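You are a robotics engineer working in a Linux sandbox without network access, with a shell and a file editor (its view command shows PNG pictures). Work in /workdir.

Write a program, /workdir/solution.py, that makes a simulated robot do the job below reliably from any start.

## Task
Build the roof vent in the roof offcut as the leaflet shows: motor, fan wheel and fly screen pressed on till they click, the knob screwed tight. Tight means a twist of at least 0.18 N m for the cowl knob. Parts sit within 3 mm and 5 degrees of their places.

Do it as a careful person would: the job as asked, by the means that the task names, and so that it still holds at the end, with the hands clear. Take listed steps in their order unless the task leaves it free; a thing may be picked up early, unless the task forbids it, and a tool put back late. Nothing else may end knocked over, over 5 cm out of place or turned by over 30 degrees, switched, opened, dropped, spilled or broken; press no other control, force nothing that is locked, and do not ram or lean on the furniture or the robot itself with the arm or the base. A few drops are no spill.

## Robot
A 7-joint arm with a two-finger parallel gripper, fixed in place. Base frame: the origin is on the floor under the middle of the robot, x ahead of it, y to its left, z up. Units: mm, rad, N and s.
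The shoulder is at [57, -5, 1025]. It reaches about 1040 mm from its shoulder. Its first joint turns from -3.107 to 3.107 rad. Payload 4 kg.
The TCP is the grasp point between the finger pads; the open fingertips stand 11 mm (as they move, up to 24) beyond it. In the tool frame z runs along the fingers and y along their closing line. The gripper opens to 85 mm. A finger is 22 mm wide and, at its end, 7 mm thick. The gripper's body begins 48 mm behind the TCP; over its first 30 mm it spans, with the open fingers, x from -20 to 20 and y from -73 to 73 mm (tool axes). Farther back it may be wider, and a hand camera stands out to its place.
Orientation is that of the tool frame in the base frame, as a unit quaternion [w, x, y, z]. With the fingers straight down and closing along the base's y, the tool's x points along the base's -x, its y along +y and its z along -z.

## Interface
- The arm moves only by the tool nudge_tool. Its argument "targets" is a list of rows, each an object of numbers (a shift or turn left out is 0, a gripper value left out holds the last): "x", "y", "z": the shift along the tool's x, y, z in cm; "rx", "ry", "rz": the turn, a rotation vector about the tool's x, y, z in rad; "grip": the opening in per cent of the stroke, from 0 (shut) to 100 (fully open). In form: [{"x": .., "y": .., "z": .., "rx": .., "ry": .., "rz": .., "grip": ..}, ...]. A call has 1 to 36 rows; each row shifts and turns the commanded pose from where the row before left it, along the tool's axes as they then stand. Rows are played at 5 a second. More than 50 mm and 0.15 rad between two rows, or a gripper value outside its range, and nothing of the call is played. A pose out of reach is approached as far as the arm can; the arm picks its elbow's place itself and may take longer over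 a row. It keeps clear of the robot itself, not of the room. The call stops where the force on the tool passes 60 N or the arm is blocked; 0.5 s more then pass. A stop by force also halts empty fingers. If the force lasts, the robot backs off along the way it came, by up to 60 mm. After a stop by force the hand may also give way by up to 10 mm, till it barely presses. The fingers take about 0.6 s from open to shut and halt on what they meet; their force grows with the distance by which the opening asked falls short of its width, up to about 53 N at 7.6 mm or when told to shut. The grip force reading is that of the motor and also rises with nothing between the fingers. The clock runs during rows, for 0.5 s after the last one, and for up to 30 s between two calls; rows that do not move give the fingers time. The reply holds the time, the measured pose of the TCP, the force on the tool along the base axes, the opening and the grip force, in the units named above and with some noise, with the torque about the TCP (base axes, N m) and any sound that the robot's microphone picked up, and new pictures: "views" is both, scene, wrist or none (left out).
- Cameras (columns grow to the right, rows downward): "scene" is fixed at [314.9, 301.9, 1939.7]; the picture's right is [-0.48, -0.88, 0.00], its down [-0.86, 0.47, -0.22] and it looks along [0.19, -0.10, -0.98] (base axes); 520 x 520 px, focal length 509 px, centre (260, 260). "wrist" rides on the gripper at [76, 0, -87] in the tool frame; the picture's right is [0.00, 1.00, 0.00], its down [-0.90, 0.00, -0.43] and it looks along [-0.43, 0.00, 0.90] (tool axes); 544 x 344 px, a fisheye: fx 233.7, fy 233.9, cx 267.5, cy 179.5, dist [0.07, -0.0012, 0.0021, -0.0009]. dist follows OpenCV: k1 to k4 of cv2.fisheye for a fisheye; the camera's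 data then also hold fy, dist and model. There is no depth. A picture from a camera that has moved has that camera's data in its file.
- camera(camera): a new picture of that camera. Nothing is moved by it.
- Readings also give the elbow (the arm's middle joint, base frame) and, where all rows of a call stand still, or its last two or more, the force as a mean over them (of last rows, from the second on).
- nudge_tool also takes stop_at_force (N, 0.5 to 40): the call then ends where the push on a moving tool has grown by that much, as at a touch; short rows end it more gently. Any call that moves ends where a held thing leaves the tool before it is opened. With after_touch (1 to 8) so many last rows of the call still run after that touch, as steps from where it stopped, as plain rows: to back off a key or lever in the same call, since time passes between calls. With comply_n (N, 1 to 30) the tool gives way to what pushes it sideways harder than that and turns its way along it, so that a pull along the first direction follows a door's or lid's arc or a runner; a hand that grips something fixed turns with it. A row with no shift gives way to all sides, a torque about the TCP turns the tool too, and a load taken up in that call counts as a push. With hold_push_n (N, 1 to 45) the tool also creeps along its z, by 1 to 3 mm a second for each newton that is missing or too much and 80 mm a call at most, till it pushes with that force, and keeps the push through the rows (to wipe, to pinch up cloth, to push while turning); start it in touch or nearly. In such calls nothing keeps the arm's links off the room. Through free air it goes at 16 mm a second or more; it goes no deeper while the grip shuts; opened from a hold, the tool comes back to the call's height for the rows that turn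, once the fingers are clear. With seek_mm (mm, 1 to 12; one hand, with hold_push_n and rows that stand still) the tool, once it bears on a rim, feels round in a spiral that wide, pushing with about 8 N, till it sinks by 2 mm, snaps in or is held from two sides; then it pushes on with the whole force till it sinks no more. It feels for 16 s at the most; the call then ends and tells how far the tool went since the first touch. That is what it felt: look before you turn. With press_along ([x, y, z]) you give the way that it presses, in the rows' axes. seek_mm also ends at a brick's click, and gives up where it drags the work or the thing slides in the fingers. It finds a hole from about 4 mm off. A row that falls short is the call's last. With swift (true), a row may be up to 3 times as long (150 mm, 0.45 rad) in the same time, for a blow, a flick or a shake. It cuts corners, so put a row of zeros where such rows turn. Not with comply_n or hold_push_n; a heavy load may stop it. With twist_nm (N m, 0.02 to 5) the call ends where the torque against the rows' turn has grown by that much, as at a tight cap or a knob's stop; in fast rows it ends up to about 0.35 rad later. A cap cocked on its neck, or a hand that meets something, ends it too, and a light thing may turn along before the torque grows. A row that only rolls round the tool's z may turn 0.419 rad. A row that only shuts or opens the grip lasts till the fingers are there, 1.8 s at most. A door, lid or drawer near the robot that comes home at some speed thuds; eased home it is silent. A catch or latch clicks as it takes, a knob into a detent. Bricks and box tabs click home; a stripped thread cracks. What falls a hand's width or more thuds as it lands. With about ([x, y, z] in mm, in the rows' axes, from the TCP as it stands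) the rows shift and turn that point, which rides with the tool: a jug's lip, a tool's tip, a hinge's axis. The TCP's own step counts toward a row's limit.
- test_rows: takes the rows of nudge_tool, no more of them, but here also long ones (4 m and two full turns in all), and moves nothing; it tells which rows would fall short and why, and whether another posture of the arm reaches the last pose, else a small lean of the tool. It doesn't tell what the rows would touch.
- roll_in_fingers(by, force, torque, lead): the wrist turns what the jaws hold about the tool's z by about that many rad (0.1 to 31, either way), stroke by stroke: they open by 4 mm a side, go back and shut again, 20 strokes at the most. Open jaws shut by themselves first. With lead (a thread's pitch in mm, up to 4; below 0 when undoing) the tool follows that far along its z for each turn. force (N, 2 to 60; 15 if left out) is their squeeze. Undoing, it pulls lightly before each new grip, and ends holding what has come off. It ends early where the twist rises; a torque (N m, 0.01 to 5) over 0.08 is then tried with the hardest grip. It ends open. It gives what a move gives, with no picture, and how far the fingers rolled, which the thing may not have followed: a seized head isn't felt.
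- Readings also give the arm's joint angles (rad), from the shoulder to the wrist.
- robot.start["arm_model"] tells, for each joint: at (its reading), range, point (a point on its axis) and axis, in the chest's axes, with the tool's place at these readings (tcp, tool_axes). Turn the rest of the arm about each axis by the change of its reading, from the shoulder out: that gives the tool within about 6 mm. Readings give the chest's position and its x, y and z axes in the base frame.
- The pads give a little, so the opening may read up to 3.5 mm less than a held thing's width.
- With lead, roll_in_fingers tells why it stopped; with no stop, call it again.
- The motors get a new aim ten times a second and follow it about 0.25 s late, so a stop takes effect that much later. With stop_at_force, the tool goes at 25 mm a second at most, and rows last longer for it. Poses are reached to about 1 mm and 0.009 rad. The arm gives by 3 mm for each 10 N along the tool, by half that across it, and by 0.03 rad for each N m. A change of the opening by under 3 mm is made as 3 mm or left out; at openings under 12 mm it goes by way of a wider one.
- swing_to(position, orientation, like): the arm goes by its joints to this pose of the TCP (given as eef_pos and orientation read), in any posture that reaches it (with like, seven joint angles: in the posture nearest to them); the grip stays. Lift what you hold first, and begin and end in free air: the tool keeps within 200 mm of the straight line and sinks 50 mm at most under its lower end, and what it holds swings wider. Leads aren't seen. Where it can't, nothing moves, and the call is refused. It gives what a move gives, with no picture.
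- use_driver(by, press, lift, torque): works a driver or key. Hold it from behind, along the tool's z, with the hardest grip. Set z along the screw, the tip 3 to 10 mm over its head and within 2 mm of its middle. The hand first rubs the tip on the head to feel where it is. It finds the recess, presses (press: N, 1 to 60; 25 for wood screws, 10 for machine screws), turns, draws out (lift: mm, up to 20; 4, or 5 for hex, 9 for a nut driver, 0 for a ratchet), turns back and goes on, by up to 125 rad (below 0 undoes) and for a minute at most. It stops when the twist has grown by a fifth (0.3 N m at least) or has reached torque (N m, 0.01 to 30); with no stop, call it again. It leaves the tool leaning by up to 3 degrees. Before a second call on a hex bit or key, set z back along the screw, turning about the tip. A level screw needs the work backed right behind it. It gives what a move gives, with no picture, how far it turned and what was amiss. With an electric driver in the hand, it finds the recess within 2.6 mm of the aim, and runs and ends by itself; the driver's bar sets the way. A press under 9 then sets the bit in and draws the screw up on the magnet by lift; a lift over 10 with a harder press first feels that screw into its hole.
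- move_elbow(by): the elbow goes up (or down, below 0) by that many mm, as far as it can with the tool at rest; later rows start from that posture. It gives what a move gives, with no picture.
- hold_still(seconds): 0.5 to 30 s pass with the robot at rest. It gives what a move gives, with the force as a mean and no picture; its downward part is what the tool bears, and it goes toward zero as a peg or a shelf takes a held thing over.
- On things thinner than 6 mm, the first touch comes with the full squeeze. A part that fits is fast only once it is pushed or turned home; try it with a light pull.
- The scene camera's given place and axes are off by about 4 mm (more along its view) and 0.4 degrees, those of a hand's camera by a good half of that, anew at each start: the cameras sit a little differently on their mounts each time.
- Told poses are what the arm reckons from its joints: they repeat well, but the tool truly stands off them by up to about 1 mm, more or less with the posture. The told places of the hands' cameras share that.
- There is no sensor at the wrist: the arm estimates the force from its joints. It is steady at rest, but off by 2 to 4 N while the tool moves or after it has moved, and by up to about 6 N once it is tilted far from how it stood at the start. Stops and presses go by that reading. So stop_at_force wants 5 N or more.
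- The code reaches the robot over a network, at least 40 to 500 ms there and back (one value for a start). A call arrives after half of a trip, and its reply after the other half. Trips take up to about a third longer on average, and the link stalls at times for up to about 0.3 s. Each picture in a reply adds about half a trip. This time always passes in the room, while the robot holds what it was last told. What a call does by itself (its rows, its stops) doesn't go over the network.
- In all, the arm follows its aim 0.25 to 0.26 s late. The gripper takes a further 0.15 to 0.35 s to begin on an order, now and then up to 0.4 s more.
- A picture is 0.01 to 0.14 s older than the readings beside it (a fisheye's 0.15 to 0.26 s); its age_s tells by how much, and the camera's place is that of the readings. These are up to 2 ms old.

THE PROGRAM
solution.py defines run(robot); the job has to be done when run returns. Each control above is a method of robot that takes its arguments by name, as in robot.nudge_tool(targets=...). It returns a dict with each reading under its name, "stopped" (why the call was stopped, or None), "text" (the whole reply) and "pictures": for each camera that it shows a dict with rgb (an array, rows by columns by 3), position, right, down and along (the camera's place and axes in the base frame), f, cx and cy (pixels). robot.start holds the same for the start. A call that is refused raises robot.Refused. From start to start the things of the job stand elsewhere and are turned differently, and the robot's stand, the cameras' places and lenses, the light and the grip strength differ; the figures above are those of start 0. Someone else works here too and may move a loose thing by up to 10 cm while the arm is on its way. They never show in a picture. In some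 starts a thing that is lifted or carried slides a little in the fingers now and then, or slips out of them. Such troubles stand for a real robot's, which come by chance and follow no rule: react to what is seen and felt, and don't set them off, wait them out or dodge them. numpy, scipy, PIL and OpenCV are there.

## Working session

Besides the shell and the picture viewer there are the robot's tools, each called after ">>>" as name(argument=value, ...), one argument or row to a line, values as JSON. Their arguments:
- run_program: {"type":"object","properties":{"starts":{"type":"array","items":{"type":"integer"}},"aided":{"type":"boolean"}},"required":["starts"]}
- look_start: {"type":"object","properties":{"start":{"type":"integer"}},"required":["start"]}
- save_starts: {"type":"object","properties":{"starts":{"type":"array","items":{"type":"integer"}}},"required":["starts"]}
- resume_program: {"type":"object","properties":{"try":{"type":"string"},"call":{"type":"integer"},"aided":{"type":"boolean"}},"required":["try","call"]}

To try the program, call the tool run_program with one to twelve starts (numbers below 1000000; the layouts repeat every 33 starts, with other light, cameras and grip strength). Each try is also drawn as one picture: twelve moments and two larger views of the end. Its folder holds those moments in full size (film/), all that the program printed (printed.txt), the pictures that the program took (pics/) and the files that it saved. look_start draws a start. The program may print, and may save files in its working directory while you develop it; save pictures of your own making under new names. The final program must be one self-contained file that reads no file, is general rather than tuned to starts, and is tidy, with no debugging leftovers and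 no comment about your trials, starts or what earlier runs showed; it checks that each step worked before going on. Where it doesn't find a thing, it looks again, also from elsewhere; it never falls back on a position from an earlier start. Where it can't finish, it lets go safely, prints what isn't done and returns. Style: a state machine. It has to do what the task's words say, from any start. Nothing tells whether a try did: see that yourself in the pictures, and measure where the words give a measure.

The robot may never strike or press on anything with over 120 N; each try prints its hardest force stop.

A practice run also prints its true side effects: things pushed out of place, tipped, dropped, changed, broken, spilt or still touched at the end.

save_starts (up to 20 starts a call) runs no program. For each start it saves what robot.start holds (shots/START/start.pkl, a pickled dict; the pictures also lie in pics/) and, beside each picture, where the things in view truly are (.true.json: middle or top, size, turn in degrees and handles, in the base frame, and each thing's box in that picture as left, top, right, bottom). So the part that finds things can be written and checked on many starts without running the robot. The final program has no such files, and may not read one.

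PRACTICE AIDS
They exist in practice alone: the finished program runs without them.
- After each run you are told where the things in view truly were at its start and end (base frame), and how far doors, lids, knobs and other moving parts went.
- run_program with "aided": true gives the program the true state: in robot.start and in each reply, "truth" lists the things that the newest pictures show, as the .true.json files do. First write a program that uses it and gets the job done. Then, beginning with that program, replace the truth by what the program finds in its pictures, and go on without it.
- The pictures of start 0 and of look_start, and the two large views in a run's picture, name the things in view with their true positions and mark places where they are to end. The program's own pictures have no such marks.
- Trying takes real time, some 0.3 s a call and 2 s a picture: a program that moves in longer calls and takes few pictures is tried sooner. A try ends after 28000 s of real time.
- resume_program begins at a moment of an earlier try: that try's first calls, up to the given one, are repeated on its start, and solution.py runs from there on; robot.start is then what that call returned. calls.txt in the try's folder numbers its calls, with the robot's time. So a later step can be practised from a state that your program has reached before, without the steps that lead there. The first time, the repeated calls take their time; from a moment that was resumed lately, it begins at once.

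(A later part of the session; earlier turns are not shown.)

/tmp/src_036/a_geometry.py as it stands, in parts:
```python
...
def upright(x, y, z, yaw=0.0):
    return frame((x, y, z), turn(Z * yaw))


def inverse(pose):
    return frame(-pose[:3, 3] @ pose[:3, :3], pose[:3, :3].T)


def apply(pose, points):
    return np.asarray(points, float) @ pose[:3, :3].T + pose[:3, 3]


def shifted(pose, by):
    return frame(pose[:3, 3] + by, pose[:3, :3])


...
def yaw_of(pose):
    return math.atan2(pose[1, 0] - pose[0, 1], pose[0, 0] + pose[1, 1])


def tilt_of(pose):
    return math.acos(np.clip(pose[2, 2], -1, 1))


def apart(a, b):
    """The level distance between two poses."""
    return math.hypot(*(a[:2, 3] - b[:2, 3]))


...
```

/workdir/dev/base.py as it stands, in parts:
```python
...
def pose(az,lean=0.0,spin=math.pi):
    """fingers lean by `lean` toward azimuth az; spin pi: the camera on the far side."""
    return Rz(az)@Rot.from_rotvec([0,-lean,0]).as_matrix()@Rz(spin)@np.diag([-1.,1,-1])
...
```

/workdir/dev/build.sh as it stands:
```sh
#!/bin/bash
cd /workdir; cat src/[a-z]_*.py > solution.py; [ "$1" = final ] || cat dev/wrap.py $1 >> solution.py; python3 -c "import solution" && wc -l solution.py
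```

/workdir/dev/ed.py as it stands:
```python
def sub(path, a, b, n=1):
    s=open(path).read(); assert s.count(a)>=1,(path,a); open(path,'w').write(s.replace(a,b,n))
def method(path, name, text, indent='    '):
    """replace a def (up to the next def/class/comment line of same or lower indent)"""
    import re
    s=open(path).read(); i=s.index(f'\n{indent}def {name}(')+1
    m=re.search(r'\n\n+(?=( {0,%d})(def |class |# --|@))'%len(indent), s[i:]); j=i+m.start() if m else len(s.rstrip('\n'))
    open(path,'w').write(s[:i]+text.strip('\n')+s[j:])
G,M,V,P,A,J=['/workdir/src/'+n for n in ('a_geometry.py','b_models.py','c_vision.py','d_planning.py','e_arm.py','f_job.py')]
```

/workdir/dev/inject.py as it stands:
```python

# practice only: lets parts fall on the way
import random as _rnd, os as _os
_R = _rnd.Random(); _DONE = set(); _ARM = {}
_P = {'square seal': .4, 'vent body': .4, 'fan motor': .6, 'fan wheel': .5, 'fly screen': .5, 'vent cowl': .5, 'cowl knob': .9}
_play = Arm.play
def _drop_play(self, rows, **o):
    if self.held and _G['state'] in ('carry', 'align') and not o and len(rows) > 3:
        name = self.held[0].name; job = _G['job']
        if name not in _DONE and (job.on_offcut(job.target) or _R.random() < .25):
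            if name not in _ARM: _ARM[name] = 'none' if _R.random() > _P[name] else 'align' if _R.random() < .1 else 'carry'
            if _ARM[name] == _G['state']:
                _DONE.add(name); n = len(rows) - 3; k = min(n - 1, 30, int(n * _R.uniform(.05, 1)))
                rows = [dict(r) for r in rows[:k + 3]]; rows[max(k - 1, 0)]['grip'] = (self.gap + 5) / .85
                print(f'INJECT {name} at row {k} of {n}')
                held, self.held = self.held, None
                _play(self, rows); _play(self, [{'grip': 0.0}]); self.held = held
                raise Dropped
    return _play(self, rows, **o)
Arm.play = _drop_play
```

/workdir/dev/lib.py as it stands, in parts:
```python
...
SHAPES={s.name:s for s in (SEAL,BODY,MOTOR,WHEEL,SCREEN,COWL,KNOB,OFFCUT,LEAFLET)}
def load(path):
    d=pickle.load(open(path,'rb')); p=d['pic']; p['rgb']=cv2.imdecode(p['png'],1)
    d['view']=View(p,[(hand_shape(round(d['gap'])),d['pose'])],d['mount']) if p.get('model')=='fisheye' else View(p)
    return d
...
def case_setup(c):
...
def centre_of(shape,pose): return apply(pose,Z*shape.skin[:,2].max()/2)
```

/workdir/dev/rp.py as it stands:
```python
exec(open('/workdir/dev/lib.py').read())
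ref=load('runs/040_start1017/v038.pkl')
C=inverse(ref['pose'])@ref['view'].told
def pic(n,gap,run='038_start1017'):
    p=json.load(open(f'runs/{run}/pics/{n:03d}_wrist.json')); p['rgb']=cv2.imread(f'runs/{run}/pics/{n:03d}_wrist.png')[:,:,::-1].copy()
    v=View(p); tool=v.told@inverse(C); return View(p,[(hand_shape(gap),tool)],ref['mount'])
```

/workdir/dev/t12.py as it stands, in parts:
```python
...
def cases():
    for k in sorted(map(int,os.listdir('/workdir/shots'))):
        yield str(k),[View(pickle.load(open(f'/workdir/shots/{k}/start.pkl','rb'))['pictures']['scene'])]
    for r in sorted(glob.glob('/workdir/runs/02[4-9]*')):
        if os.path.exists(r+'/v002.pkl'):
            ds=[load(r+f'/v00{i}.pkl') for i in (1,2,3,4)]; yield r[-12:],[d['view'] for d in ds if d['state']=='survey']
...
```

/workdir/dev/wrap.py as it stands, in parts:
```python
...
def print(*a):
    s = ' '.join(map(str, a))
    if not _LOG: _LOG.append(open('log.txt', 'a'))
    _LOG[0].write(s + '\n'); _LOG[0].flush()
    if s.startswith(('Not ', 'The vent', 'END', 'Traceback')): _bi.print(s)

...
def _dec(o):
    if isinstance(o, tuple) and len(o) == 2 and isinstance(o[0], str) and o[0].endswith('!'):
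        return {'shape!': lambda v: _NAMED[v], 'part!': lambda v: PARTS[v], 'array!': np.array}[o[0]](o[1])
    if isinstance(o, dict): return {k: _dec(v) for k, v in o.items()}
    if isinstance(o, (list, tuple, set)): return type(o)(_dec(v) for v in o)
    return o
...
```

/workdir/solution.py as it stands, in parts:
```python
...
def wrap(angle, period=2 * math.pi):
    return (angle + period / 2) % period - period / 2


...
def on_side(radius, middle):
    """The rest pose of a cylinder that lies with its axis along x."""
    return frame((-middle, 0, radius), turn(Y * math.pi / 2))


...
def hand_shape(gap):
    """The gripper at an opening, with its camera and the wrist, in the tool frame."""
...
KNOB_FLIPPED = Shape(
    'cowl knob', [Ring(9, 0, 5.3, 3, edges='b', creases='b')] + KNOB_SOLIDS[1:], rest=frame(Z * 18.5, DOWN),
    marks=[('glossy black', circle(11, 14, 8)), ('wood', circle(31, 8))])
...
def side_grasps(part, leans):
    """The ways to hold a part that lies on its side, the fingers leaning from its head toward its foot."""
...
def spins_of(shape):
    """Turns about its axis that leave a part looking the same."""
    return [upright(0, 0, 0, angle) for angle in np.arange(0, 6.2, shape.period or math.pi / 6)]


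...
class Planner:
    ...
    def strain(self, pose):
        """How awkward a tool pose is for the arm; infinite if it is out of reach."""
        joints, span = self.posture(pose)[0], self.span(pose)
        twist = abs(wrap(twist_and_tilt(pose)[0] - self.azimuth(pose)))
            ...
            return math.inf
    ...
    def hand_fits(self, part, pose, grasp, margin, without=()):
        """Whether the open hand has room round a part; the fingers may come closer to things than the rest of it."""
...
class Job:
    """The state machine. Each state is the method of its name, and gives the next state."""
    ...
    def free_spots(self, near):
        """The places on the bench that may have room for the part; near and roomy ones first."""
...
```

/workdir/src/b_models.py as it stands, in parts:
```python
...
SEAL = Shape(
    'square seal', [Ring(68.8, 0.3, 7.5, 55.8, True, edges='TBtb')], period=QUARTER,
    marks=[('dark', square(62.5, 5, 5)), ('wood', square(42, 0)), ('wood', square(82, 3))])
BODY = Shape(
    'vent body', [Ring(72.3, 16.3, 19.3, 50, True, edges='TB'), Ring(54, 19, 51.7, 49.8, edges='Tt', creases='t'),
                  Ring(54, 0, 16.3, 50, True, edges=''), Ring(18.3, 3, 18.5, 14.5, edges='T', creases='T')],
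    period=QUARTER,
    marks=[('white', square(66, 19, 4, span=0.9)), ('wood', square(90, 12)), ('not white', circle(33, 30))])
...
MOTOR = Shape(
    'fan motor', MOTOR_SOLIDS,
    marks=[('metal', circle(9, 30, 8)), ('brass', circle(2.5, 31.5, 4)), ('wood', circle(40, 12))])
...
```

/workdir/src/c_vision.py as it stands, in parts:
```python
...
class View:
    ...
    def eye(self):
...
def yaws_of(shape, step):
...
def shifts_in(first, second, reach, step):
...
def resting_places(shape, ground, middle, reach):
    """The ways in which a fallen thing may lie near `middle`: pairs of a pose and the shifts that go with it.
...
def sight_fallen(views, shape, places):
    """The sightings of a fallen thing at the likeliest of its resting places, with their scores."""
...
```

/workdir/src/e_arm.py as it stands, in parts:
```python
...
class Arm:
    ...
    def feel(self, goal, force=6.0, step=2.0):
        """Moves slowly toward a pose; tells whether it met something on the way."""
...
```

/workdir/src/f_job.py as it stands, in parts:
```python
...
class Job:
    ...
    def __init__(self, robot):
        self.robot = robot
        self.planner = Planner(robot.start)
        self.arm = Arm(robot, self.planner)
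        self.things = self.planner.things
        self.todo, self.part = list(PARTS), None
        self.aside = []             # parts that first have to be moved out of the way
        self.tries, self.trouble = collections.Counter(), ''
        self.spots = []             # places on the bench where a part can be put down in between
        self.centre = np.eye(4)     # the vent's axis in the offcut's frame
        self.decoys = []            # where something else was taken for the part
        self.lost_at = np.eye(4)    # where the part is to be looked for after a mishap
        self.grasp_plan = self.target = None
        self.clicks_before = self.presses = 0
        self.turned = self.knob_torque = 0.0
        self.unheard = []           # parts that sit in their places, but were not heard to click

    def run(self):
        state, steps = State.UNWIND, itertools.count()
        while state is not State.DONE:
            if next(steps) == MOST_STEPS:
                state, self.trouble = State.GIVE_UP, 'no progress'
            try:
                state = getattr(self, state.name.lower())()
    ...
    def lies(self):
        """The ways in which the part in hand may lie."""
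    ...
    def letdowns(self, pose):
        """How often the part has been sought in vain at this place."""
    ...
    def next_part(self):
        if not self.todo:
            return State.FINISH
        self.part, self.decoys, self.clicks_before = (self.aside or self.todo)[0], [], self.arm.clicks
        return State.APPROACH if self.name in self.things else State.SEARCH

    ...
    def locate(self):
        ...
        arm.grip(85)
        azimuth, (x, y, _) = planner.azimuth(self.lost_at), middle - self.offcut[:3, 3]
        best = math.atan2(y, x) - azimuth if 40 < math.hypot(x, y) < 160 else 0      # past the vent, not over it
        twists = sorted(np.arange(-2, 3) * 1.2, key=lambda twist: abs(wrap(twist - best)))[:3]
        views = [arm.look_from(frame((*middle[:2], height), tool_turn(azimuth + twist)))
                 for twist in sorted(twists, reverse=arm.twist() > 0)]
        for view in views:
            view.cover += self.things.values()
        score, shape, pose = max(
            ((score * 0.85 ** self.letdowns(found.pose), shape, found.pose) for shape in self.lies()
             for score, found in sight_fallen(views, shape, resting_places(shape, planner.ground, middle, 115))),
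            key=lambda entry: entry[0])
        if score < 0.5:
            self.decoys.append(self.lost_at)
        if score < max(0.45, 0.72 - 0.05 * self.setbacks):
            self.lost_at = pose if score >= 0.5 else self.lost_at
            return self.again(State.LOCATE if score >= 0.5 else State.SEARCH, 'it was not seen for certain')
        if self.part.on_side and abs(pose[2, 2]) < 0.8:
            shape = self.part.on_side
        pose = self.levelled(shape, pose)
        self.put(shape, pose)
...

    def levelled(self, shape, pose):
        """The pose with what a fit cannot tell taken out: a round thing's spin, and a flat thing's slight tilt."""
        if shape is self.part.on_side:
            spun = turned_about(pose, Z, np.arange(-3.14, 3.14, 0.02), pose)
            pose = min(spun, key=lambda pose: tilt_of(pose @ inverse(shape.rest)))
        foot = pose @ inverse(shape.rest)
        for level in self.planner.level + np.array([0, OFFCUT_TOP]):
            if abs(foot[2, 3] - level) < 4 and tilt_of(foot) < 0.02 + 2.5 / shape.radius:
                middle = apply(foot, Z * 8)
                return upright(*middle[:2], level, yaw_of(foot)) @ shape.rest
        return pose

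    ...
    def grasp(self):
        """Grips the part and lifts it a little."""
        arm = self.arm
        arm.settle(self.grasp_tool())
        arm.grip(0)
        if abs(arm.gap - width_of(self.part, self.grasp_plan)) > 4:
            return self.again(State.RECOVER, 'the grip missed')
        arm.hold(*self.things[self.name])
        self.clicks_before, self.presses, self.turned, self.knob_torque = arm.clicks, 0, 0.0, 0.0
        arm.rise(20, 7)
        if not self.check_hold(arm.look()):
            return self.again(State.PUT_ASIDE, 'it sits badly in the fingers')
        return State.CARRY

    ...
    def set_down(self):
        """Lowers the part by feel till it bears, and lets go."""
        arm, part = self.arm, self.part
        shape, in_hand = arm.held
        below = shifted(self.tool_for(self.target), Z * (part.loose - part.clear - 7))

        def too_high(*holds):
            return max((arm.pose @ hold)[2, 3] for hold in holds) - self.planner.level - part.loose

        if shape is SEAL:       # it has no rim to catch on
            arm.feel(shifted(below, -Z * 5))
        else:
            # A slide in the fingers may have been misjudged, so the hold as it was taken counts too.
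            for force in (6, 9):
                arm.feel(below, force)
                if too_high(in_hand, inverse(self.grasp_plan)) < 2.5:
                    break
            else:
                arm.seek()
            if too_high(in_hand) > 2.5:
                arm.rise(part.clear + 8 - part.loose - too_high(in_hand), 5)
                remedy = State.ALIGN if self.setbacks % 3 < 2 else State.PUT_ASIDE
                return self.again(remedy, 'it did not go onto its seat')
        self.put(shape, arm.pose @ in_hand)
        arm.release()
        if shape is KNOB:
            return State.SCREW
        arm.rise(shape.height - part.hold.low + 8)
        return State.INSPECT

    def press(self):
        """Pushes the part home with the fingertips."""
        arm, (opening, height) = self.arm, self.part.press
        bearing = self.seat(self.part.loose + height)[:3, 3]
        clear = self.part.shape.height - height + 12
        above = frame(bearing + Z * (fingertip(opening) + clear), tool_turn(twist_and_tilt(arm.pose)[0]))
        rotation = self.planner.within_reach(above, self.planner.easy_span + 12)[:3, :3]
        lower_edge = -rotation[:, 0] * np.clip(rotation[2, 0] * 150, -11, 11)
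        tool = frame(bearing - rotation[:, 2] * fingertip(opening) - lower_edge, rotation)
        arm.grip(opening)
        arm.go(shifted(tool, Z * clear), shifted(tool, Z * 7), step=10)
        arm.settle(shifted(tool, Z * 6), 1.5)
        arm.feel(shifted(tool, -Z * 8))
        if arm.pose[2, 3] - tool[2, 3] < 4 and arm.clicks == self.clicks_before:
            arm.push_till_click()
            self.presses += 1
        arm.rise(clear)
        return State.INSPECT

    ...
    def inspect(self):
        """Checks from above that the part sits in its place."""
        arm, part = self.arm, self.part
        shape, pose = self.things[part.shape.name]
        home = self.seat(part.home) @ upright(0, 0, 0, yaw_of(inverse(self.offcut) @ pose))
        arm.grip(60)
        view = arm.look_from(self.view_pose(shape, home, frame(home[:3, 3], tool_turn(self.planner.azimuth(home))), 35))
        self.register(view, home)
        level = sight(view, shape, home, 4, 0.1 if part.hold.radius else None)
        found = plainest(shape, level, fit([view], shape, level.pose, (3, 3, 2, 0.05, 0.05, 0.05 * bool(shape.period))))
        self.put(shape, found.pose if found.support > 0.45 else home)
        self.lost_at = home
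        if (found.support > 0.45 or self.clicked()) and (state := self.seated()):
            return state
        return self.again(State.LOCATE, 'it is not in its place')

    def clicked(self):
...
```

View /tmp/a.png

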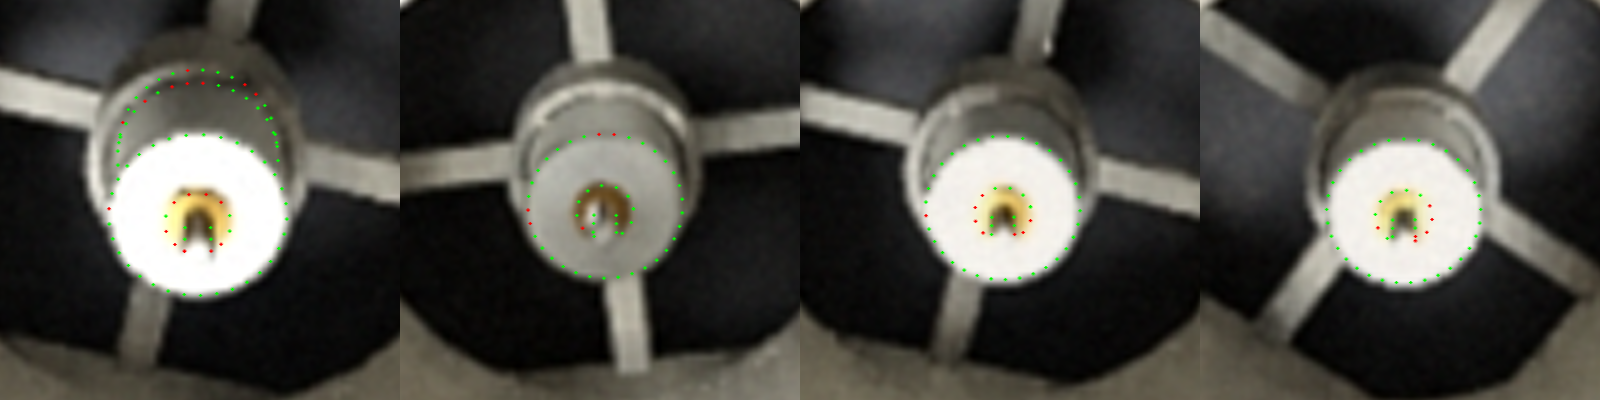

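```bash
cd /workdir; python3 - <<'E'
exec(open('dev/ed.py').read())
# seat as a candidate
sub(J,"""        score, shape, pose = max(
            ((score * 0.85 ** self.letdowns(found.pose), shape, found.pose) for shape in self.lies()
             for score, found in sight_fallen(views, shape, resting_places(shape, planner.ground, middle, 115))),
            key=lambda entry: entry[0])
""","""        score, shape, pose = max(
            ((score * 0.85 ** self.letdowns(found.pose), shape, found.pose) for shape, places in self.whereabouts()
             for score, found in sight_fallen(views, shape, places)), key=lambda entry: entry[0])
""")
sub(J,"""    def levelled(self, shape, pose):
""","""    def whereabouts(self):
        \"\"\"The shapes and places in which the lost part may be: fallen anyhow, or slid onto its seat.\"\"\"
        for shape in self.lies():
            yield shape, resting_places(shape, self.planner.ground, self.lost_at[:3, 3], 115)
        if apart(self.lost_at, self.offcut) < 115:
            shape, shifts = self.part.shape, self.seat(self.part.loose)[:3, 3] + shifts_in(X, Y, 1, 1)
            yield shape, [(upright(0, 0, 0, yaw), shifts) for yaw in yaws_of(shape, 0.1)]

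    def levelled(self, shape, pose):
""")
# tolerance
sub(J,"placed = aside < (1.5 if shape is SEAL else 2.5) and -3 < above < part.loose - part.home + 3 \\\n            and tilt_of(off) < (0.05 if shape.radius > 45 else 0.15) and yaw < 0.03\n",
"""play = {SEAL: 1.5, BODY: 2.5}.get(shape, 4)     # the later parts go along when the body shifts in its hole
        placed = (aside < play and -3 < above < part.loose - part.home + 3 and not self.felt_high
                  and tilt_of(off) < (0.05 if shape.radius > 45 else 0.15) and yaw < 0.03)
""")
# touch
sub(J,"""        arm.feel(shifted(tool, -Z * 8))
        if arm.pose[2, 3] - tool[2, 3] < 4 and arm.clicks == self.clicks_before:
""","""        for force in (6, 9):
            arm.feel(shifted(tool, -Z * 8), force)
            self.felt_high = arm.pose[2, 3] - tool[2, 3] > 4
            if not self.felt_high:
                break
        if not (self.felt_high or self.clicked()):
""")
sub(J,"""        self.clicks_before, self.presses, self.turned, self.knob_torque = arm.clicks, 0, 0.0, 0.0
""","""        self.start_afresh()
""")
sub(J,"""        self.clicks_before = self.presses = 0
        self.turned = self.knob_torque = 0.0
        self.unheard = []           # parts that sit in their places, but were not heard to click
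""","""        self.unheard = []           # parts that sit in their places, but were not heard to click
        self.start_afresh()

    def start_afresh(self):
        \"\"\"Forgets what has been heard and felt of the part so far.\"\"\"
        self.clicks_before, self.presses, self.felt_high = self.arm.clicks, 0, False
        self.turned = self.knob_torque = 0.0
""")
sub(J,"""        self.part, self.decoys, self.clicks_before = (self.aside or self.todo)[0], [], self.arm.clicks
""","""        self.part, self.decoys = (self.aside or self.todo)[0], []
        self.start_afresh()
""")
sub(J,"""        home = self.seat(part.home) @ upright(0, 0, 0, yaw_of(inverse(self.offcut) @ pose))
""","""        height = part.loose if part.press and not self.clicked() else part.home
        home = self.seat(height) @ upright(0, 0, 0, yaw_of(inverse(self.offcut) @ pose))
""")
E
cat > dev/seatbench.py <<'E'
exec(open('/workdir/dev/lib.py').read())
for c in pickle.load(open('dev/cases.pkl','rb'))[int(sys.argv[1])::2]:
    d=c['ds'][0]; O=d['things']['roof offcut']
    if apart(d['lost_at'],O)>115: continue
    views,pl,part,lost=case_setup(c); sh=part.shape; seat=apply(O,Z*part.loose)
    sc,f=max(sight_fallen(views,sh,[(upright(0,0,0,y),seat+shifts_in(X,Y,1,1)) for y in yaws_of(sh,.1)]),key=lambda r:r[0])
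    t=c['truth']; e=t and math.dist(centre_of(sh,f.pose),t['centre'])
    print(c['part'].split()[-1],'RIGHT' if t and e<4 else 'wrong',f'{sc:.2f}',c['id'],t and round(e),t and t['tilt'],flush=True)
E
export OMP_NUM_THREADS=1 OPENBLAS_NUM_THREADS=1; python3 dev/seatbench.py 0 > /tmp/o0 & python3 dev/seatbench.py 1 > /tmp/o1; wait; cat /tmp/o0 /tmp/o1 | wc -l; cat /tmp/o0 /tmp/o1 | awk '$2=="RIGHT" || $3>0.4' | sort | column -c 200
python3 - <<'E'
exec(open('/workdir/dev/rp.py').read())
T=ref['things']; views=[pic(n,85) for n in (172,174,176)]
for w in views: w.cover+=[(SHAPES[k],p) for k,p in T.items() if k!='fan motor']
seat=np.r_[T['vent body'][:2,3],ref['level']+38]
for sc,f in sight_fallen(views,MOTOR,[(np.eye(4),seat+shifts_in(X,Y,1,1))]): print('1017:',round(sc,2),f.pose[:3,3],round(tilt_of(f.pose),3))
E
```

```text
130
1017: 0.77 [663.66 149.58 889.72] 0.014
1017: 0.77 [663.66 149.58 889.72] 0.014
1017: 0.77 [663.66 149.58 889.72] 0.014bash: column: command not found
```

```bash
cd /workdir; cat /tmp/o0 /tmp/o1 | awk '$2=="RIGHT" || $3>0.4' | sort | paste - - -
```

```text
body RIGHT 0.30 025_125:019 1 0	body RIGHT 0.36 036_236:027 0 0	body RIGHT 0.46 025_134:019 1 9
body RIGHT 0.49 034_211:019 1 0	body RIGHT 0.60 036_237:021 1 5	body RIGHT 0.70 024_116:029 1 0
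body RIGHT 0.74 024_116:020 1 0	body RIGHT 0.74 024_118:019 1 0	body RIGHT 0.74 024_118:028 1 0
body RIGHT 0.78 024_121:029 1 0	body RIGHT 0.78 027_136:023 1 0	body RIGHT 0.79 027_144:027 1 0
body RIGHT 0.79 027_145:021 0 0	body RIGHT 0.79 027_145:024 0 0	body RIGHT 0.80 027_136:020 1 0
body RIGHT 0.83 024_121:020 1 0	cowl RIGHT 0.95 024_119:087 0 0	cowl RIGHT 0.95 036_240:077 1 0
cowl RIGHT 0.98 027_138:094 1 0	cowl RIGHT 0.99 024_123:071 1 0	knob RIGHT 0.86 036_239:102 1 0
knob RIGHT 0.92 036_242:097 1 0	motor RIGHT 0.42 036_234:064 4 16	seal RIGHT 0.82 024_120:016 1 0
seal RIGHT 0.82 027_140:012 0 0	seal RIGHT 0.86 027_145:013 1 0	seal RIGHT 0.87 024_112:013 1 0
seal RIGHT 0.88 036_236:039 1 0	seal RIGHT 0.90 024_114:025 0 0	seal RIGHT 0.92 024_114:016 1 0
seal RIGHT 0.92 036_240:013 1 0	seal RIGHT 0.92 036_242:012 1 0	seal wrong 0.65 027_146:018 8 0
wheel RIGHT 0.99 027_139:061 1 0		
```

```bash
cd /workdir; awk 'length>120{print FILENAME":"FNR": "$0}' src/*.py; dev/build.sh dev/inject.py; cat dev/sum.sh
```

```text
1936 solution.py
#!/bin/bash
# sum.sh RUNPREFIX [width] [lines]
for d in /workdir/runs/$1*; do echo "#### $(basename $d)"; awk '/^== /{st=$2 " " $4 " c" $NF} /^[a-zA-Z]/{l=$0; sub(/^[a-z]+ [a-z]+: /,"",l); if (l !~ /slipped out|^END/) print st " > " l} /REFUSED|force on the tool passed|blocked/{print st " :: " substr($0,7,330)} /left the tool/ && !/gap 3[0-9]/{print st " :: REAL SLIP"}' $d/log.txt | sed 's/\.0\b//g; s/  */ /g' | cut -c1-${2:-200} | head -${3:-30}; done
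```

>>> run_program(
  starts=[234,243,244,246,247,248,249,250,251,252,253,254],
  aided=true,
)

```text
start 234: the program ran to its end; ended at 1295 s after 595 calls; force stops 0; side effects: none; picture: runs/041_start234/film.png
truly, at the start (base frame, mm): square seal middle [548.0, 403.0, 854.0], turned -162.0 degrees; vent body middle [853.0, 505.0, 876.0], turned 125.0 degrees; vent cowl middle [739.0, -147.0, 870.0], turned -82.0 degrees; fan motor middle [690.0, 339.0, 864.0], turned -34.0 degrees; fan wheel middle [498.0, 167.0, 861.0], turned 112.0 degrees; fly screen middle [551.0, -111.0, 886.0], turned -87.0 degrees; cowl knob middle [497.0, -209.0, 859.0], turned 129.0 degrees; roof offcut middle [715.0, 150.0, 870.0], turned -90.0 degrees
truly, at the end (base frame, mm): square seal middle [715.0, 151.0, 894.0], turned -180.0 degrees; vent body middle [716.0, 150.0, 908.0], turned 90.0 degrees; vent cowl middle [498.0, 167.0, 870.0], turned -60.0 degrees; fan motor middle [716.0, 150.0, 908.0], turned 169.0 degrees; fan wheel middle [716.0, 150.0, 930.0], turned 105.0 degrees; fly screen middle [716.0, 150.0, 962.0], turned -65.0 degrees; cowl knob middle [548.0, -105.0, 859.0], turned -124.0 degrees; roof offcut middle [715.0, 150.0, 870.0], turned -90.0 degrees
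Not done (no grasp has room and is in reach): vent cowl, cowl knob
END t 1294.6 calls 595 pictures 173

start 243: the program ran to its end; ended at 1342 s after 603 calls; force stops 0; side effects: none; picture: runs/041_start243/film.png
truly, at the start (base frame, mm): square seal middle [445.0, 429.0, 854.0], turned -86.0 degrees; vent body middle [633.0, 400.0, 876.0], turned -1.0 degrees; vent cowl middle [626.0, -61.0, 870.0], turned -91.0 degrees; fan motor middle [467.0, 223.0, 864.0], turned 110.0 degrees; fan wheel middle [440.0, 87.0, 861.0], turned 75.0 degrees; fly screen middle [414.0, -67.0, 886.0], turned 92.0 degrees; cowl knob middle [652.0, -229.0, 859.0], turned 62.0 degrees; roof offcut middle [615.0, 150.0, 870.0], turned -90.0 degrees
truly, at the end (base frame, mm): vent body middle [616.0, 149.0, 908.0], turned 0.0 degrees; vent cowl middle [616.0, 150.0, 967.0], turned -68.0 degrees; fly screen middle [616.0, 149.0, 962.0], turned 114.0 degrees; cowl knob middle [687.0, -11.0, 859.0], turned 79.0 degrees; roof offcut middle [615.0, 150.0, 870.0], turned -90.0 degrees; vent leaflet middle [849.0, 150.0, 983.0], turned -90.0 degrees
Not done (it was not seen for certain): cowl knob
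END t 1341.6 calls 603 pictures 197

start 244: the program ran to its end; ended at 1216 s after 475 calls; force stops 0; side effects: none; picture: runs/041_start244/film.png
truly, at the start (base frame, mm): square seal middle [399.0, 450.0, 854.0], turned -91.0 degrees; vent body middle [589.0, 631.0, 876.0], turned 32.0 degrees; vent cowl middle [574.0, -2.0, 870.0], turned 156.0 degrees; fan motor middle [387.0, 135.0, 864.0], turned -14.0 degrees; fan wheel middle [382.0, 258.0, 861.0], turned -82.0 degrees; fly screen middle [370.0, 16.0, 886.0], turned -85.0 degrees; cowl knob middle [347.0, -145.0, 859.0], turned -87.0 degrees; roof offcut middle [565.0, 250.0, 870.0], turned -90.0 degrees
truly, at the end (base frame, mm): square seal middle [566.0, 250.0, 894.0], turned 180.0 degrees; vent body middle [566.0, 250.0, 908.0], turned 0.0 degrees; vent cowl middle [566.0, 250.0, 967.0], turned 179.0 degrees; fly screen middle [566.0, 250.0, 962.0], turned -63.0 degrees; cowl knob middle [450.0, 94.0, 859.0], turned 63.0 degrees; roof offcut middle [565.0, 250.0, 870.0], turned -90.0 degrees
Not done (it was not seen for certain): cowl knob
END t 1216.1 calls 475 pictures 165

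start 246: the program ran to its end; ended at 711 s after 399 calls; force stops 0; side effects: none; picture: runs/041_start246/film.png
truly, at the start (base frame, mm): square seal middle [557.0, 445.0, 854.0], turned -39.0 degrees; vent body middle [772.0, 469.0, 876.0], turned -3.0 degrees; vent cowl middle [750.0, -100.0, 870.0], turned -90.0 degrees; fan motor middle [504.0, 131.0, 864.0], turned -169.0 degrees; fan wheel middle [531.0, 263.0, 861.0], turned 164.0 degrees; fly screen middle [580.0, -57.0, 886.0], turned -4.0 degrees; cowl knob middle [688.0, -246.0, 859.0], turned 61.0 degrees
truly, at the end (base frame, mm): vent body middle [715.0, 150.0, 908.0], turned -1.0 degrees; vent cowl middle [715.0, 151.0, 967.0], turned -68.0 degrees; cowl knob middle [715.0, 150.0, 997.0], turned 70.0 degrees; roof offcut middle [715.0, 150.0, 870.0], turned -90.0 degrees; vent leaflet middle [949.0, 150.0, 983.0], turned -90.0 degrees
The vent is built; the knob took a twist of 0.53 N m.
END t 711.4 calls 399 pictures 87

start 247: the program ran to its end; ended at 1320 s after 563 calls; force stops 0; side effects: none; picture: runs/041_start247/film.png
truly, at the start (base frame, mm): square seal middle [494.0, 319.0, 854.0], turned 63.0 degrees; vent body middle [695.0, 441.0, 876.0], turned -110.0 degrees; vent cowl middle [638.0, -259.0, 870.0], turned -9.0 degrees; fan motor middle [487.0, -52.0, 864.0], turned 89.0 degrees; fan wheel middle [356.0, 51.0, 861.0], turned -63.0 degrees; fly screen middle [436.0, -342.0, 886.0], turned 67.0 degrees; cowl knob middle [404.0, -166.0, 859.0], turned 165.0 degrees; roof offcut middle [565.0, 100.0, 870.0], turned -90.0 degrees; vent leaflet middle [784.0, 90.0, 983.0], turned -91.0 degrees
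truly, at the end (base frame, mm): vent body middle [566.0, 101.0, 908.0], turned -90.0 degrees; vent cowl middle [567.0, 101.0, 967.0], turned 36.0 degrees; fabric swatch middle [1000.0, -318.0, 852.0], its own corners [[900.0, -269.0, 851.0], [901.0, -269.0, 854.0], [1100.0, -274.0, 853.0], [1099.0, -272.0, 851.0]], 51% lying open; fabric swatch middle [1000.0, -78.0, 852.0], its own corners [[900.0, -29.0, 851.0], [901.0, -29.0, 854.0], [1100.0, -34.0, 853.0], [1099.0, -32.0, 851.0]], 51% lying open; dust mask middle [950.0, -630.0, 882.0], turned 20.0 degrees; vent leaflet middle [784.0, 90.0, 983.0], turned -91.0 degrees
Not done (it was not seen for certain): cowl knob
END t 1320.1 calls 563 pictures 190

start 248: the program ran to its end; ended at 586 s after 336 calls; force stops 0; side effects: none; picture: runs/041_start248/film.png
truly, at the start (base frame, mm): square seal middle [394.0, 529.0, 854.0], turned 92.0 degrees; vent body middle [584.0, 584.0, 876.0], turned -53.0 degrees; vent cowl middle [553.0, 7.0, 870.0], turned -85.0 degrees; fan motor middle [400.0, 225.0, 864.0], turned 42.0 degrees; fan wheel middle [365.0, 331.0, 861.0], turned 27.0 degrees; fly screen middle [374.0, 36.0, 886.0], turned -89.0 degrees; cowl knob middle [391.0, 160.0, 859.0], turned 41.0 degrees
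truly, at the end (base frame, mm): vent body middle [565.0, 300.0, 908.0], turned -91.0 degrees; vent cowl middle [565.0, 299.0, 967.0], turned -64.0 degrees; cowl knob middle [565.0, 300.0, 997.0], turned 6.0 degrees; roof offcut middle [565.0, 300.0, 870.0], turned -90.0 degrees; vent leaflet middle [799.0, 300.0, 983.0], turned -90.0 degrees
The vent is built; the knob took a twist of 0.52 N m.
END t 585.6 calls 336 pictures 71

start 249: the program ran to its end; ended at 1111 s after 572 calls; force stops 0; side effects: none; picture: runs/041_start249/film.png
truly, at the start (base frame, mm): square seal middle [565.0, 423.0, 854.0], turned -1.0 degrees; vent body middle [785.0, 478.0, 876.0], turned -18.0 degrees; vent cowl middle [741.0, -188.0, 870.0], turned -176.0 degrees; fan motor middle [499.0, 37.0, 864.0], turned -178.0 degrees; fan wheel middle [477.0, 179.0, 861.0], turned -4.0 degrees; fly screen middle [550.0, -72.0, 886.0], turned 89.0 degrees; cowl knob middle [510.0, -179.0, 859.0], turned -117.0 degrees; roof offcut middle [665.0, 150.0, 870.0], turned -90.0 degrees
truly, at the end (base frame, mm): vent body middle [665.0, 150.0, 908.0], turned -1.0 degrees; vent cowl middle [665.0, 150.0, 967.0], turned -153.0 degrees; cowl knob middle [665.0, 150.0, 997.0], turned -132.0 degrees; roof offcut middle [665.0, 150.0, 870.0], turned -90.0 degrees; vent leaflet middle [891.0, 138.0, 983.0], turned -88.0 degrees
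The vent is built; the knob took a twist of 0.63 N m.
END t 1111.0 calls 572 pictures 131

start 250: the program ran to its end; ended at 989 s after 569 calls; force stops 0; side effects: none; picture: runs/041_start250/film.png
truly, at the start (base frame, mm): square seal middle [419.0, 392.0, 854.0], turned 56.0 degrees; vent body middle [609.0, 374.0, 876.0], turned -177.0 degrees; vent cowl middle [591.0, -193.0, 870.0], turned -90.0 degrees; fan motor middle [371.0, 18.0, 864.0], turned 53.0 degrees; fan wheel middle [376.0, 196.0, 861.0], turned -81.0 degrees; fly screen middle [411.0, -124.0, 886.0], turned -87.0 degrees; cowl knob middle [417.0, -279.0, 859.0], turned 60.0 degrees; roof offcut middle [565.0, 100.0, 870.0], turned -90.0 degrees
truly, at the end (base frame, mm): vent body middle [565.0, 100.0, 908.0], turned 179.0 degrees; vent cowl middle [565.0, 99.0, 967.0], turned -60.0 degrees; cowl knob middle [565.0, 100.0, 997.0], turned 93.0 degrees; roof offcut middle [565.0, 100.0, 870.0], turned -90.0 degrees; vent leaflet middle [797.0, 92.0, 983.0], turned -90.0 degrees
The vent is built; the knob took a twist of 0.41 N m.
END t 989.2 calls 569 pictures 132

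start 251: the program ran to its end; ended at 963 s after 484 calls; force stops 0; side effects: none; picture: runs/041_start251/film.png
truly, at the start (base frame, mm): square seal middle [450.0, 496.0, 854.0], turned 170.0 degrees; vent body middle [629.0, 408.0, 876.0], turned -100.0 degrees; vent cowl middle [646.0, -66.0, 870.0], turned 93.0 degrees; fan motor middle [418.0, 237.0, 864.0], turned 45.0 degrees; fan wheel middle [430.0, 76.0, 861.0], turned 83.0 degrees; fly screen middle [432.0, -122.0, 886.0], turned -84.0 degrees; cowl knob middle [656.0, -243.0, 859.0], turned -85.0 degrees; roof offcut middle [615.0, 150.0, 870.0], turned -90.0 degrees
truly, at the end (base frame, mm): vent body middle [615.0, 150.0, 908.0], turned -91.0 degrees; vent cowl middle [615.0, 150.0, 967.0], turned -170.0 degrees; cowl knob middle [615.0, 150.0, 997.0], turned -75.0 degrees; roof offcut middle [615.0, 150.0, 870.0], turned -90.0 degrees; vent leaflet middle [849.0, 150.0, 983.0], turned -90.0 degrees
The vent is built; the knob took a twist of 0.42 N m.
END t 963.0 calls 484 pictures 111

start 252: the program ran to its end; ended at 1401 s after 637 calls; force stops 0; side effects: none; picture: runs/041_start252/film.png
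truly, at the start (base frame, mm): square seal middle [495.0, 494.0, 854.0], turned -120.0 degrees; vent body middle [685.0, 394.0, 876.0], turned 5.0 degrees; vent cowl middle [711.0, -164.0, 870.0], turned -96.0 degrees; fan motor middle [607.0, -28.0, 864.0], turned 99.0 degrees; fan wheel middle [482.0, 257.0, 861.0], turned 80.0 degrees; fly screen middle [500.0, -60.0, 886.0], turned -4.0 degrees; cowl knob middle [508.0, -201.0, 859.0], turned 104.0 degrees; roof offcut middle [665.0, 150.0, 870.0], turned -90.0 degrees
truly, at the end (base frame, mm): vent body middle [666.0, 149.0, 908.0], turned 0.0 degrees; vent cowl middle [667.0, 149.0, 967.0], turned -66.0 degrees; van curtain middle [630.0, 899.0, 851.0], its own corners [[467.0, 1109.0, 851.0], [467.0, 705.0, 851.0], [785.0, 697.0, 851.0], [784.0, 1099.0, 851.0]], 100% lying open
Not done (it was not seen for certain): cowl knob
END t 1400.6 calls 637 pictures 224

start 253: the program ran to its end; ended at 1219 s after 604 calls; force stops 0; side effects: none; picture: runs/041_start253/film.png
truly, at the start (base frame, mm): square seal middle [505.0, 483.0, 854.0], turned 126.0 degrees; vent body middle [715.0, 572.0, 876.0], turned -150.0 degrees; vent cowl middle [650.0, -50.0, 870.0], turned -90.0 degrees; fan motor middle [455.0, 106.0, 864.0], turned 107.0 degrees; fan wheel middle [425.0, 248.0, 861.0], turned -146.0 degrees; fly screen middle [449.0, -72.0, 886.0], turned -26.0 degrees; cowl knob middle [490.0, -224.0, 859.0], turned 61.0 degrees; roof offcut middle [615.0, 200.0, 870.0], turned -90.0 degrees
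truly, at the end (base frame, mm): vent body middle [615.0, 200.0, 908.0], turned 179.0 degrees; vent cowl middle [615.0, 201.0, 967.0], turned -68.0 degrees; cowl knob middle [615.0, 200.0, 997.0], turned 110.0 degrees; roof offcut middle [615.0, 200.0, 870.0], turned -90.0 degrees; vent leaflet middle [849.0, 200.0, 983.0], turned -90.0 degrees
The vent is built; the knob took a twist of 0.36 N m.
END t 1218.9 calls 604 pictures 150

start 254: the program ran to its end; ended at 979 s after 521 calls; force stops 0; side effects: none; picture: runs/041_start254/film.png
truly, at the start (base frame, mm): square seal middle [491.0, 398.0, 854.0], turned -27.0 degrees; vent body middle [695.0, 435.0, 876.0], turned 159.0 degrees; vent cowl middle [650.0, -150.0, 870.0], turned -90.0 degrees; fan motor middle [430.0, 9.0, 864.0], turned 13.0 degrees; fan wheel middle [426.0, 152.0, 861.0], turned -48.0 degrees; fly screen middle [639.0, -369.0, 886.0], turned -53.0 degrees; cowl knob middle [469.0, -221.0, 859.0], turned -61.0 degrees; roof offcut middle [615.0, 100.0, 870.0], turned -90.0 degrees
truly, at the end (base frame, mm): vent body middle [615.0, 100.0, 908.0], turned 89.0 degrees; vent cowl middle [614.0, 99.0, 967.0], turned -66.0 degrees; cowl knob middle [615.0, 100.0, 997.0], turned -71.0 degrees; roof offcut middle [615.0, 100.0, 870.0], turned -90.0 degrees; vent leaflet middle [849.0, 100.0, 983.0], turned -90.0 degrees
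The vent is built; the knob took a twist of 0.44 N m.
END t 978.6 calls 521 pictures 124
```

```bash
cd /workdir; dev/build.sh final
```

```text
1807 solution.py
```

```bash
cd /workdir; cmp solution.py <(cat src/[a-z]_*.py) && echo clean; for s in 243 244 247 252; do echo "## $s"; sed -n '/INJECT cowl knob/,$p' runs/041_start$s/log.txt | grep 'INJECT\|FOUND\|^cowl knob: it is\|^cowl knob: no\|heard' | sed 's/\.0\b//g; s/  */ /g; s/ err.*//; s/.*\(heard[^]]*\).*/\1/' | cut -c1-130 | head -9; done; echo '## 234'; sed -n '/== approach vent cowl/,$p' runs/041_start234/log.txt | grep 'INJECT\|FOUND\|^vent cowl\|^cowl knob\|plan ' | sed 's/\.0\b//g; s/  */ /g; s/ err.*//' | cut -c1-130 | head -16
```

```text
clean
## 243
INJECT cowl knob at row 11 of 19
heard: thud'
FOUND v102 APPROACH c[687.3 -10.3 859.3] yaw 0 tilt 180 | true [687, -11, 859] yaw 79 tilt 180
cowl knob: no grasp has room and is in reach
FOUND v106 APPROACH c[686.8 -10.2 859.3] yaw 0 tilt 180 | true [687, -11, 859] yaw 79 tilt 180
cowl knob: no grasp has room and is in reach
FOUND v110 APPROACH c[686.7 -10.1 859.3] yaw 0 tilt 180 | true [687, -11, 859] yaw 79 tilt 180
cowl knob: no grasp has room and is in reach
FOUND v114 APPROACH c[686.7 -10. 859.3] yaw 0 tilt 180 | true [687, -11, 859] yaw 79 tilt 180
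## 244
INJECT cowl knob at row 10 of 21
FOUND v068 APPROACH c[449.3 92.8 858.8] yaw 0 tilt 180 | true [450, 94, 859] yaw 63 tilt 180
cowl knob: no grasp has room and is in reach
FOUND v072 APPROACH c[449.2 92.9 858.8] yaw 0 tilt 180 | true [450, 94, 859] yaw 63 tilt 180
cowl knob: no grasp has room and is in reach
FOUND v076 APPROACH c[449.4 92.8 858.8] yaw 0 tilt 180 | true [450, 94, 859] yaw 63 tilt 180
cowl knob: no grasp has room and is in reach
FOUND v080 APPROACH c[449.2 92.9 858.8] yaw 0 tilt 180 | true [450, 94, 859] yaw 63 tilt 180
cowl knob: no grasp has room and is in reach
## 247
INJECT cowl knob at row 5 of 16
FOUND v089 APPROACH c[480.1 -54.7 858.8] yaw 0 tilt 180 | true [481, -56, 859] yaw 138 tilt 180
cowl knob: no grasp has room and is in reach
FOUND v093 APPROACH c[480.1 -54.5 858.8] yaw 0 tilt 180 | true [481, -56, 859] yaw 138 tilt 180
cowl knob: no grasp has room and is in reach
FOUND v097 APPROACH c[480.2 -54.4 858.8] yaw 0 tilt 180 | true [481, -56, 859] yaw 138 tilt 180
cowl knob: no grasp has room and is in reach
FOUND v101 APPROACH c[480.2 -54.5 858.8] yaw 0 tilt 180 | true [481, -56, 859] yaw 138 tilt 180
cowl knob: no grasp has room and is in reach
## 252
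INJECT cowl knob at row 13 of 19
heard: thud, thud'
FOUND v098 SEARCH nothing | true ([723, -449, 867], 88)
FOUND v104 LOCATE c[ 689.5 -273.5 865.9] yaw 73.8 tilt 90 | true [723, -449, 867] yaw -73 tilt 88
FOUND v107 SEARCH nothing | true ([723, -449, 867], 88)
FOUND v113 LOCATE c[1003.2 -228.1 865.9] yaw -173.7 tilt 90 | true [723, -449, 867] yaw -73 tilt 88
FOUND v116 SEARCH nothing | true ([723, -449, 867], 88)
FOUND v122 LOCATE c[ 696. -270.5 865.9] yaw -135.4 tilt 90 | true [723, -449, 867] yaw -73 tilt 88
FOUND v125 SEARCH nothing | true ([723, -449, 867], 88)
## 234
 plan pick [ 737. -146. 904.] lean 0.15 span 672 q[-0.2 0.9 0. 0.8 0. 1.2 -0.1]
 plan put [ 713. 151. 1000.] lean 0.15 span 685 q[ 0.2 0.8 0. 0.8 0. 1.4 -0.1]
INJECT vent cowl at row 2 of 4
vent cowl: it slipped out of the fingers
FOUND v094 NEXT_PART c[715.6 150.9 967.2] yaw -0 tilt 0 | true [716, 150, 967] yaw -60 tilt 0
 plan pick [ 496. -208. 878.] lean 0.15 span 465 q[-0.4 0.5 0. 1.8 0. 0.7 -0.1]
 plan put [ 713. 150. 1021.] lean 0.15 span 694 q[ 0.2 0.8 0. 0.7 -0. 1.5 0. ]
INJECT cowl knob at row 18 of 20
cowl knob: it slipped out of the fingers
cowl knob: it was not seen for certain
FOUND v101 SEARCH nothing | true ([620, -33, 866], 90)
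FOUND v103 LOCATE c[620.2 -28.3 866.7] yaw -92.6 tilt 90 | true [620, -33, 866] yaw -180 tilt 90
cowl knob: it was not seen for certain
FOUND v106 LOCATE nothing | true ([620, -33, 866], 90)
FOUND v109 APPROACH c[620.2 -30.5 861.1] yaw 108.6 tilt 47.6 | true [620, -33, 866] yaw -180 tilt 90
cowl knob: it is not where it was
```

```bash
cd /workdir; cat dev/replan.py; ls runs/041_start244/s*approach.pkl | tail -22 | head -8 | tr '\n' ' '; grep -l 'FOUND.*APPROACH.*tilt 180' runs/0[23]*/log.txt | tr '\n' ' '; grep -m3 -A8 'FOUND v068' runs/041_start244/log.txt | cut -c1-170
```

```text
"""replan.py RUN:CALL[:state] ... : plans again from a snapshot"""
import sys,glob,pickle,time,os,types
sys.path.insert(0,'/workdir'); os.chdir('/tmp'); import solution as S, numpy as np, math
s0=pickle.load(open('/workdir/shots/0/start.pkl','rb'))
for a in sys.argv[1:]:
    run,call,*st=a.split(':'); f=sorted(glob.glob(f'/workdir/runs/{run}/s{int(call):04d}_{(st+[""])[0]}*.pkl'))[0]
    snap=pickle.load(open(f,'rb')); j=S.Job(types.SimpleNamespace(start=s0))
    for tag,o in (('job',j),('arm',j.arm),('planner',j.planner)): vars(o).update({k:v for k,v in S._dec(snap[tag]).items() if k in vars(o)})
    j.things=j.planner.things; shape,pose=j.things[j.name]
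    if a.startswith('025_start125'): shape,pose=S.KNOB_FLIPPED,pose@S.KNOB_FLIPPED.rest
    t=time.time(); p=j.plan(shape,pose); print(a,j.name,pose[:3,3].round(),'spots',len(j.spots),len(j.free_spots(pose)),f'{time.time()-t:.1f}s')
    if p:
        for T in (pose@p[0],p[1]@p[0]): print('   ',T[:3,3].round(),f'lean {math.pi-S.tilt_of(T):.2f}')
        print('    target',p[1][:3,3].round(),round(math.degrees(S.yaw_of(p[1]))),'tilt',round(S.tilt_of(p[1]),2),'in offcut',(S.inverse(j.offcut)@p[1])[:2,3].round())
runs/041_start244/s0028_approach.pkl runs/041_start244/s0052_approach.pkl runs/041_start244/s0077_approach.pkl runs/041_start244/s0097_approach.pkl runs/041_start244/s0137_approach.pkl runs/041_start244/s0182_approach.pkl runs/041_start244/s0223_approach.pkl runs/041_start244/s0249_approach.pkl runs/024_start114/log.txt runs/024_start123/log.txt runs/025_start125/log.txt runs/025_start127/log.txt runs/025_start132/log.txt runs/025_start134/log.txt runs/025_start135/log.txt runs/026_start134/log.txt runs/027_start137/log.txt runs/027_start139/log.txt runs/027_start140/log.txt runs/027_start141/log.txt runs/027_start142/log.txt runs/036_start245/log.txt FOUND v068 APPROACH c[449.3  92.8 858.8] yaw 0.0 tilt 180.0 | true [450.0, 94.0, 859.0] yaw 63.0 tilt 180 err [-0.7 -1.2 -0.2]
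    cpu 11.4
== approach cowl knob t501 call 274
      [275] t514 nudge 1 g55  p[485.0, 102.8, 1082.6] F[1.6, -1.1, 0.1] gap 54.7 q[0.4, 0.3, 0.2, 1.4, -0.1, 1.5, 1.3]  ['mean force: [1.53, -1.2, 0.12]']
      [276] t519 nudge 17  p[448.8, 92.4, 947.5] F[0.5, -1.2, 0.9] gap 54.7 q[0.5, 0.3, 0.4, 1.8, -0.1, 1.0, 0.1]  ['mean force: [0.68, -0.94, 0.61]']
      [277] picture v069 wrist
    fit cowl knob sup 0.89/57 c[449.3  92.3 858.8] yaw 0.0 tilt 180.0 | true [450.0, 94.0, 859.0] yaw 63.0 tilt 180 err [-0.7 -1.7 -0.2]
cowl knob: no grasp has room and is in reach
    cpu 12.1
```

```bash
cd /workdir; dev/build.sh; cp solution.py /tmp/devsol.py; dev/build.sh final; cat > dev/pl.py <<'E'
import sys,glob,pickle,time,os,types,math,numpy as np
os.system('cat /workdir/src/[a-z]_*.py /workdir/dev/wrap.py > /tmp/devsol.py'); sys.path.insert(0,'/tmp'); os.chdir('/tmp'); import devsol as S
np.set_printoptions(precision=2,suppress=True,linewidth=200)
s0=pickle.load(open('/workdir/shots/0/start.pkl','rb'))
def job(run,call,st=''):
    f=sorted(glob.glob(f'/workdir/runs/{run}/s{int(call):04d}_{st}*.pkl'))[0]
    snap=pickle.load(open(f,'rb')); j=S.Job(types.SimpleNamespace(start=s0))
    for tag,o in (('job',j),('arm',j.arm),('planner',j.planner)): vars(o).update({k:v for k,v in S._dec(snap[tag]).items() if k in vars(o)})
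    j.things=j.planner.things; return j
E
python3 - <<'E'
exec(open('/workdir/dev/pl.py').read())
j=job('041_start244',274,'approach'); shape,pose=j.things[j.name]; part=j.part; P=j.planner
print(shape is S.KNOB_FLIPPED, pose[:3,3], P.level, len(j.free_spots(pose)))
for margin in (14,5):
  for g in S.side_grasps(part,(-0.78,)):
    r=[]
    for sp in S.spins_of(shape):
        t=pose@sp@g; sk=S.hand_shape(45).skin; f=S.apply(t,sk[sk[:,2]>-14]); b=S.apply(t,sk[sk[:,2]<=-14])
        r.append((round(P.strain(t),1),round(f[:,2].min()-P.level,2),round(b[:,2].min()-P.level),P.hand_fits(part,pose,sp@g,margin)))
    print(margin,[(float(a),float(b),c,d) for a,b,c,d in r[::3]])
for g in S.side_grasps(part,(-0.78,0.78)):
    for nm,rest in (('side',part.on_side.rest),('up',np.eye(4)),('flip',S.KNOB_FLIPPED.rest)):
        t=rest@g; sk=S.hand_shape(45).skin; print(nm,round(math.pi-S.tilt_of(t),2),S.apply(t,sk[sk[:,2]>-14])[:,2].min().round(2),S.apply(t,sk[sk[:,2]<=-14])[:,2].min().round(1),end=' | ')
    print()
E
```

```text
1916 solution.py
1807 solution.py
True [449.27  92.77 868.06] 849.5612944379744 26
14 [(inf, -0.46, 23, False), (0.8, -0.46, 23, False), (inf, -0.46, 23, False), (0.5, -0.46, 23, False)]
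14 [(inf, -0.46, 4, False), (0.4, -0.46, 4, False), (0.0, -0.46, 4, False), (0.8, -0.46, 4, False)]
5 [(inf, -0.46, 23, False), (0.8, -0.46, 23, False), (inf, -0.46, 23, False), (0.5, -0.46, 23, False)]
5 [(inf, -0.46, 4, False), (0.4, -0.46, 4, False), (0.0, -0.46, 4, False), (0.8, -0.46, 4, False)]
side 0.78 8.13 14.0 | up 2.35 -14.62 -274.3 | flip 0.79 -0.46 22.7 | 
side 0.78 8.13 31.6 | up 2.35 -14.62 -274.3 | flip 0.79 -0.46 4.1 | 
side 0.78 8.13 31.6 | up 0.79 3.04 7.6 | flip 2.35 -18.12 -277.8 | 
side 0.78 8.13 14.0 | up 0.79 3.04 26.2 | flip 2.35 -18.12 -277.8 | 
```

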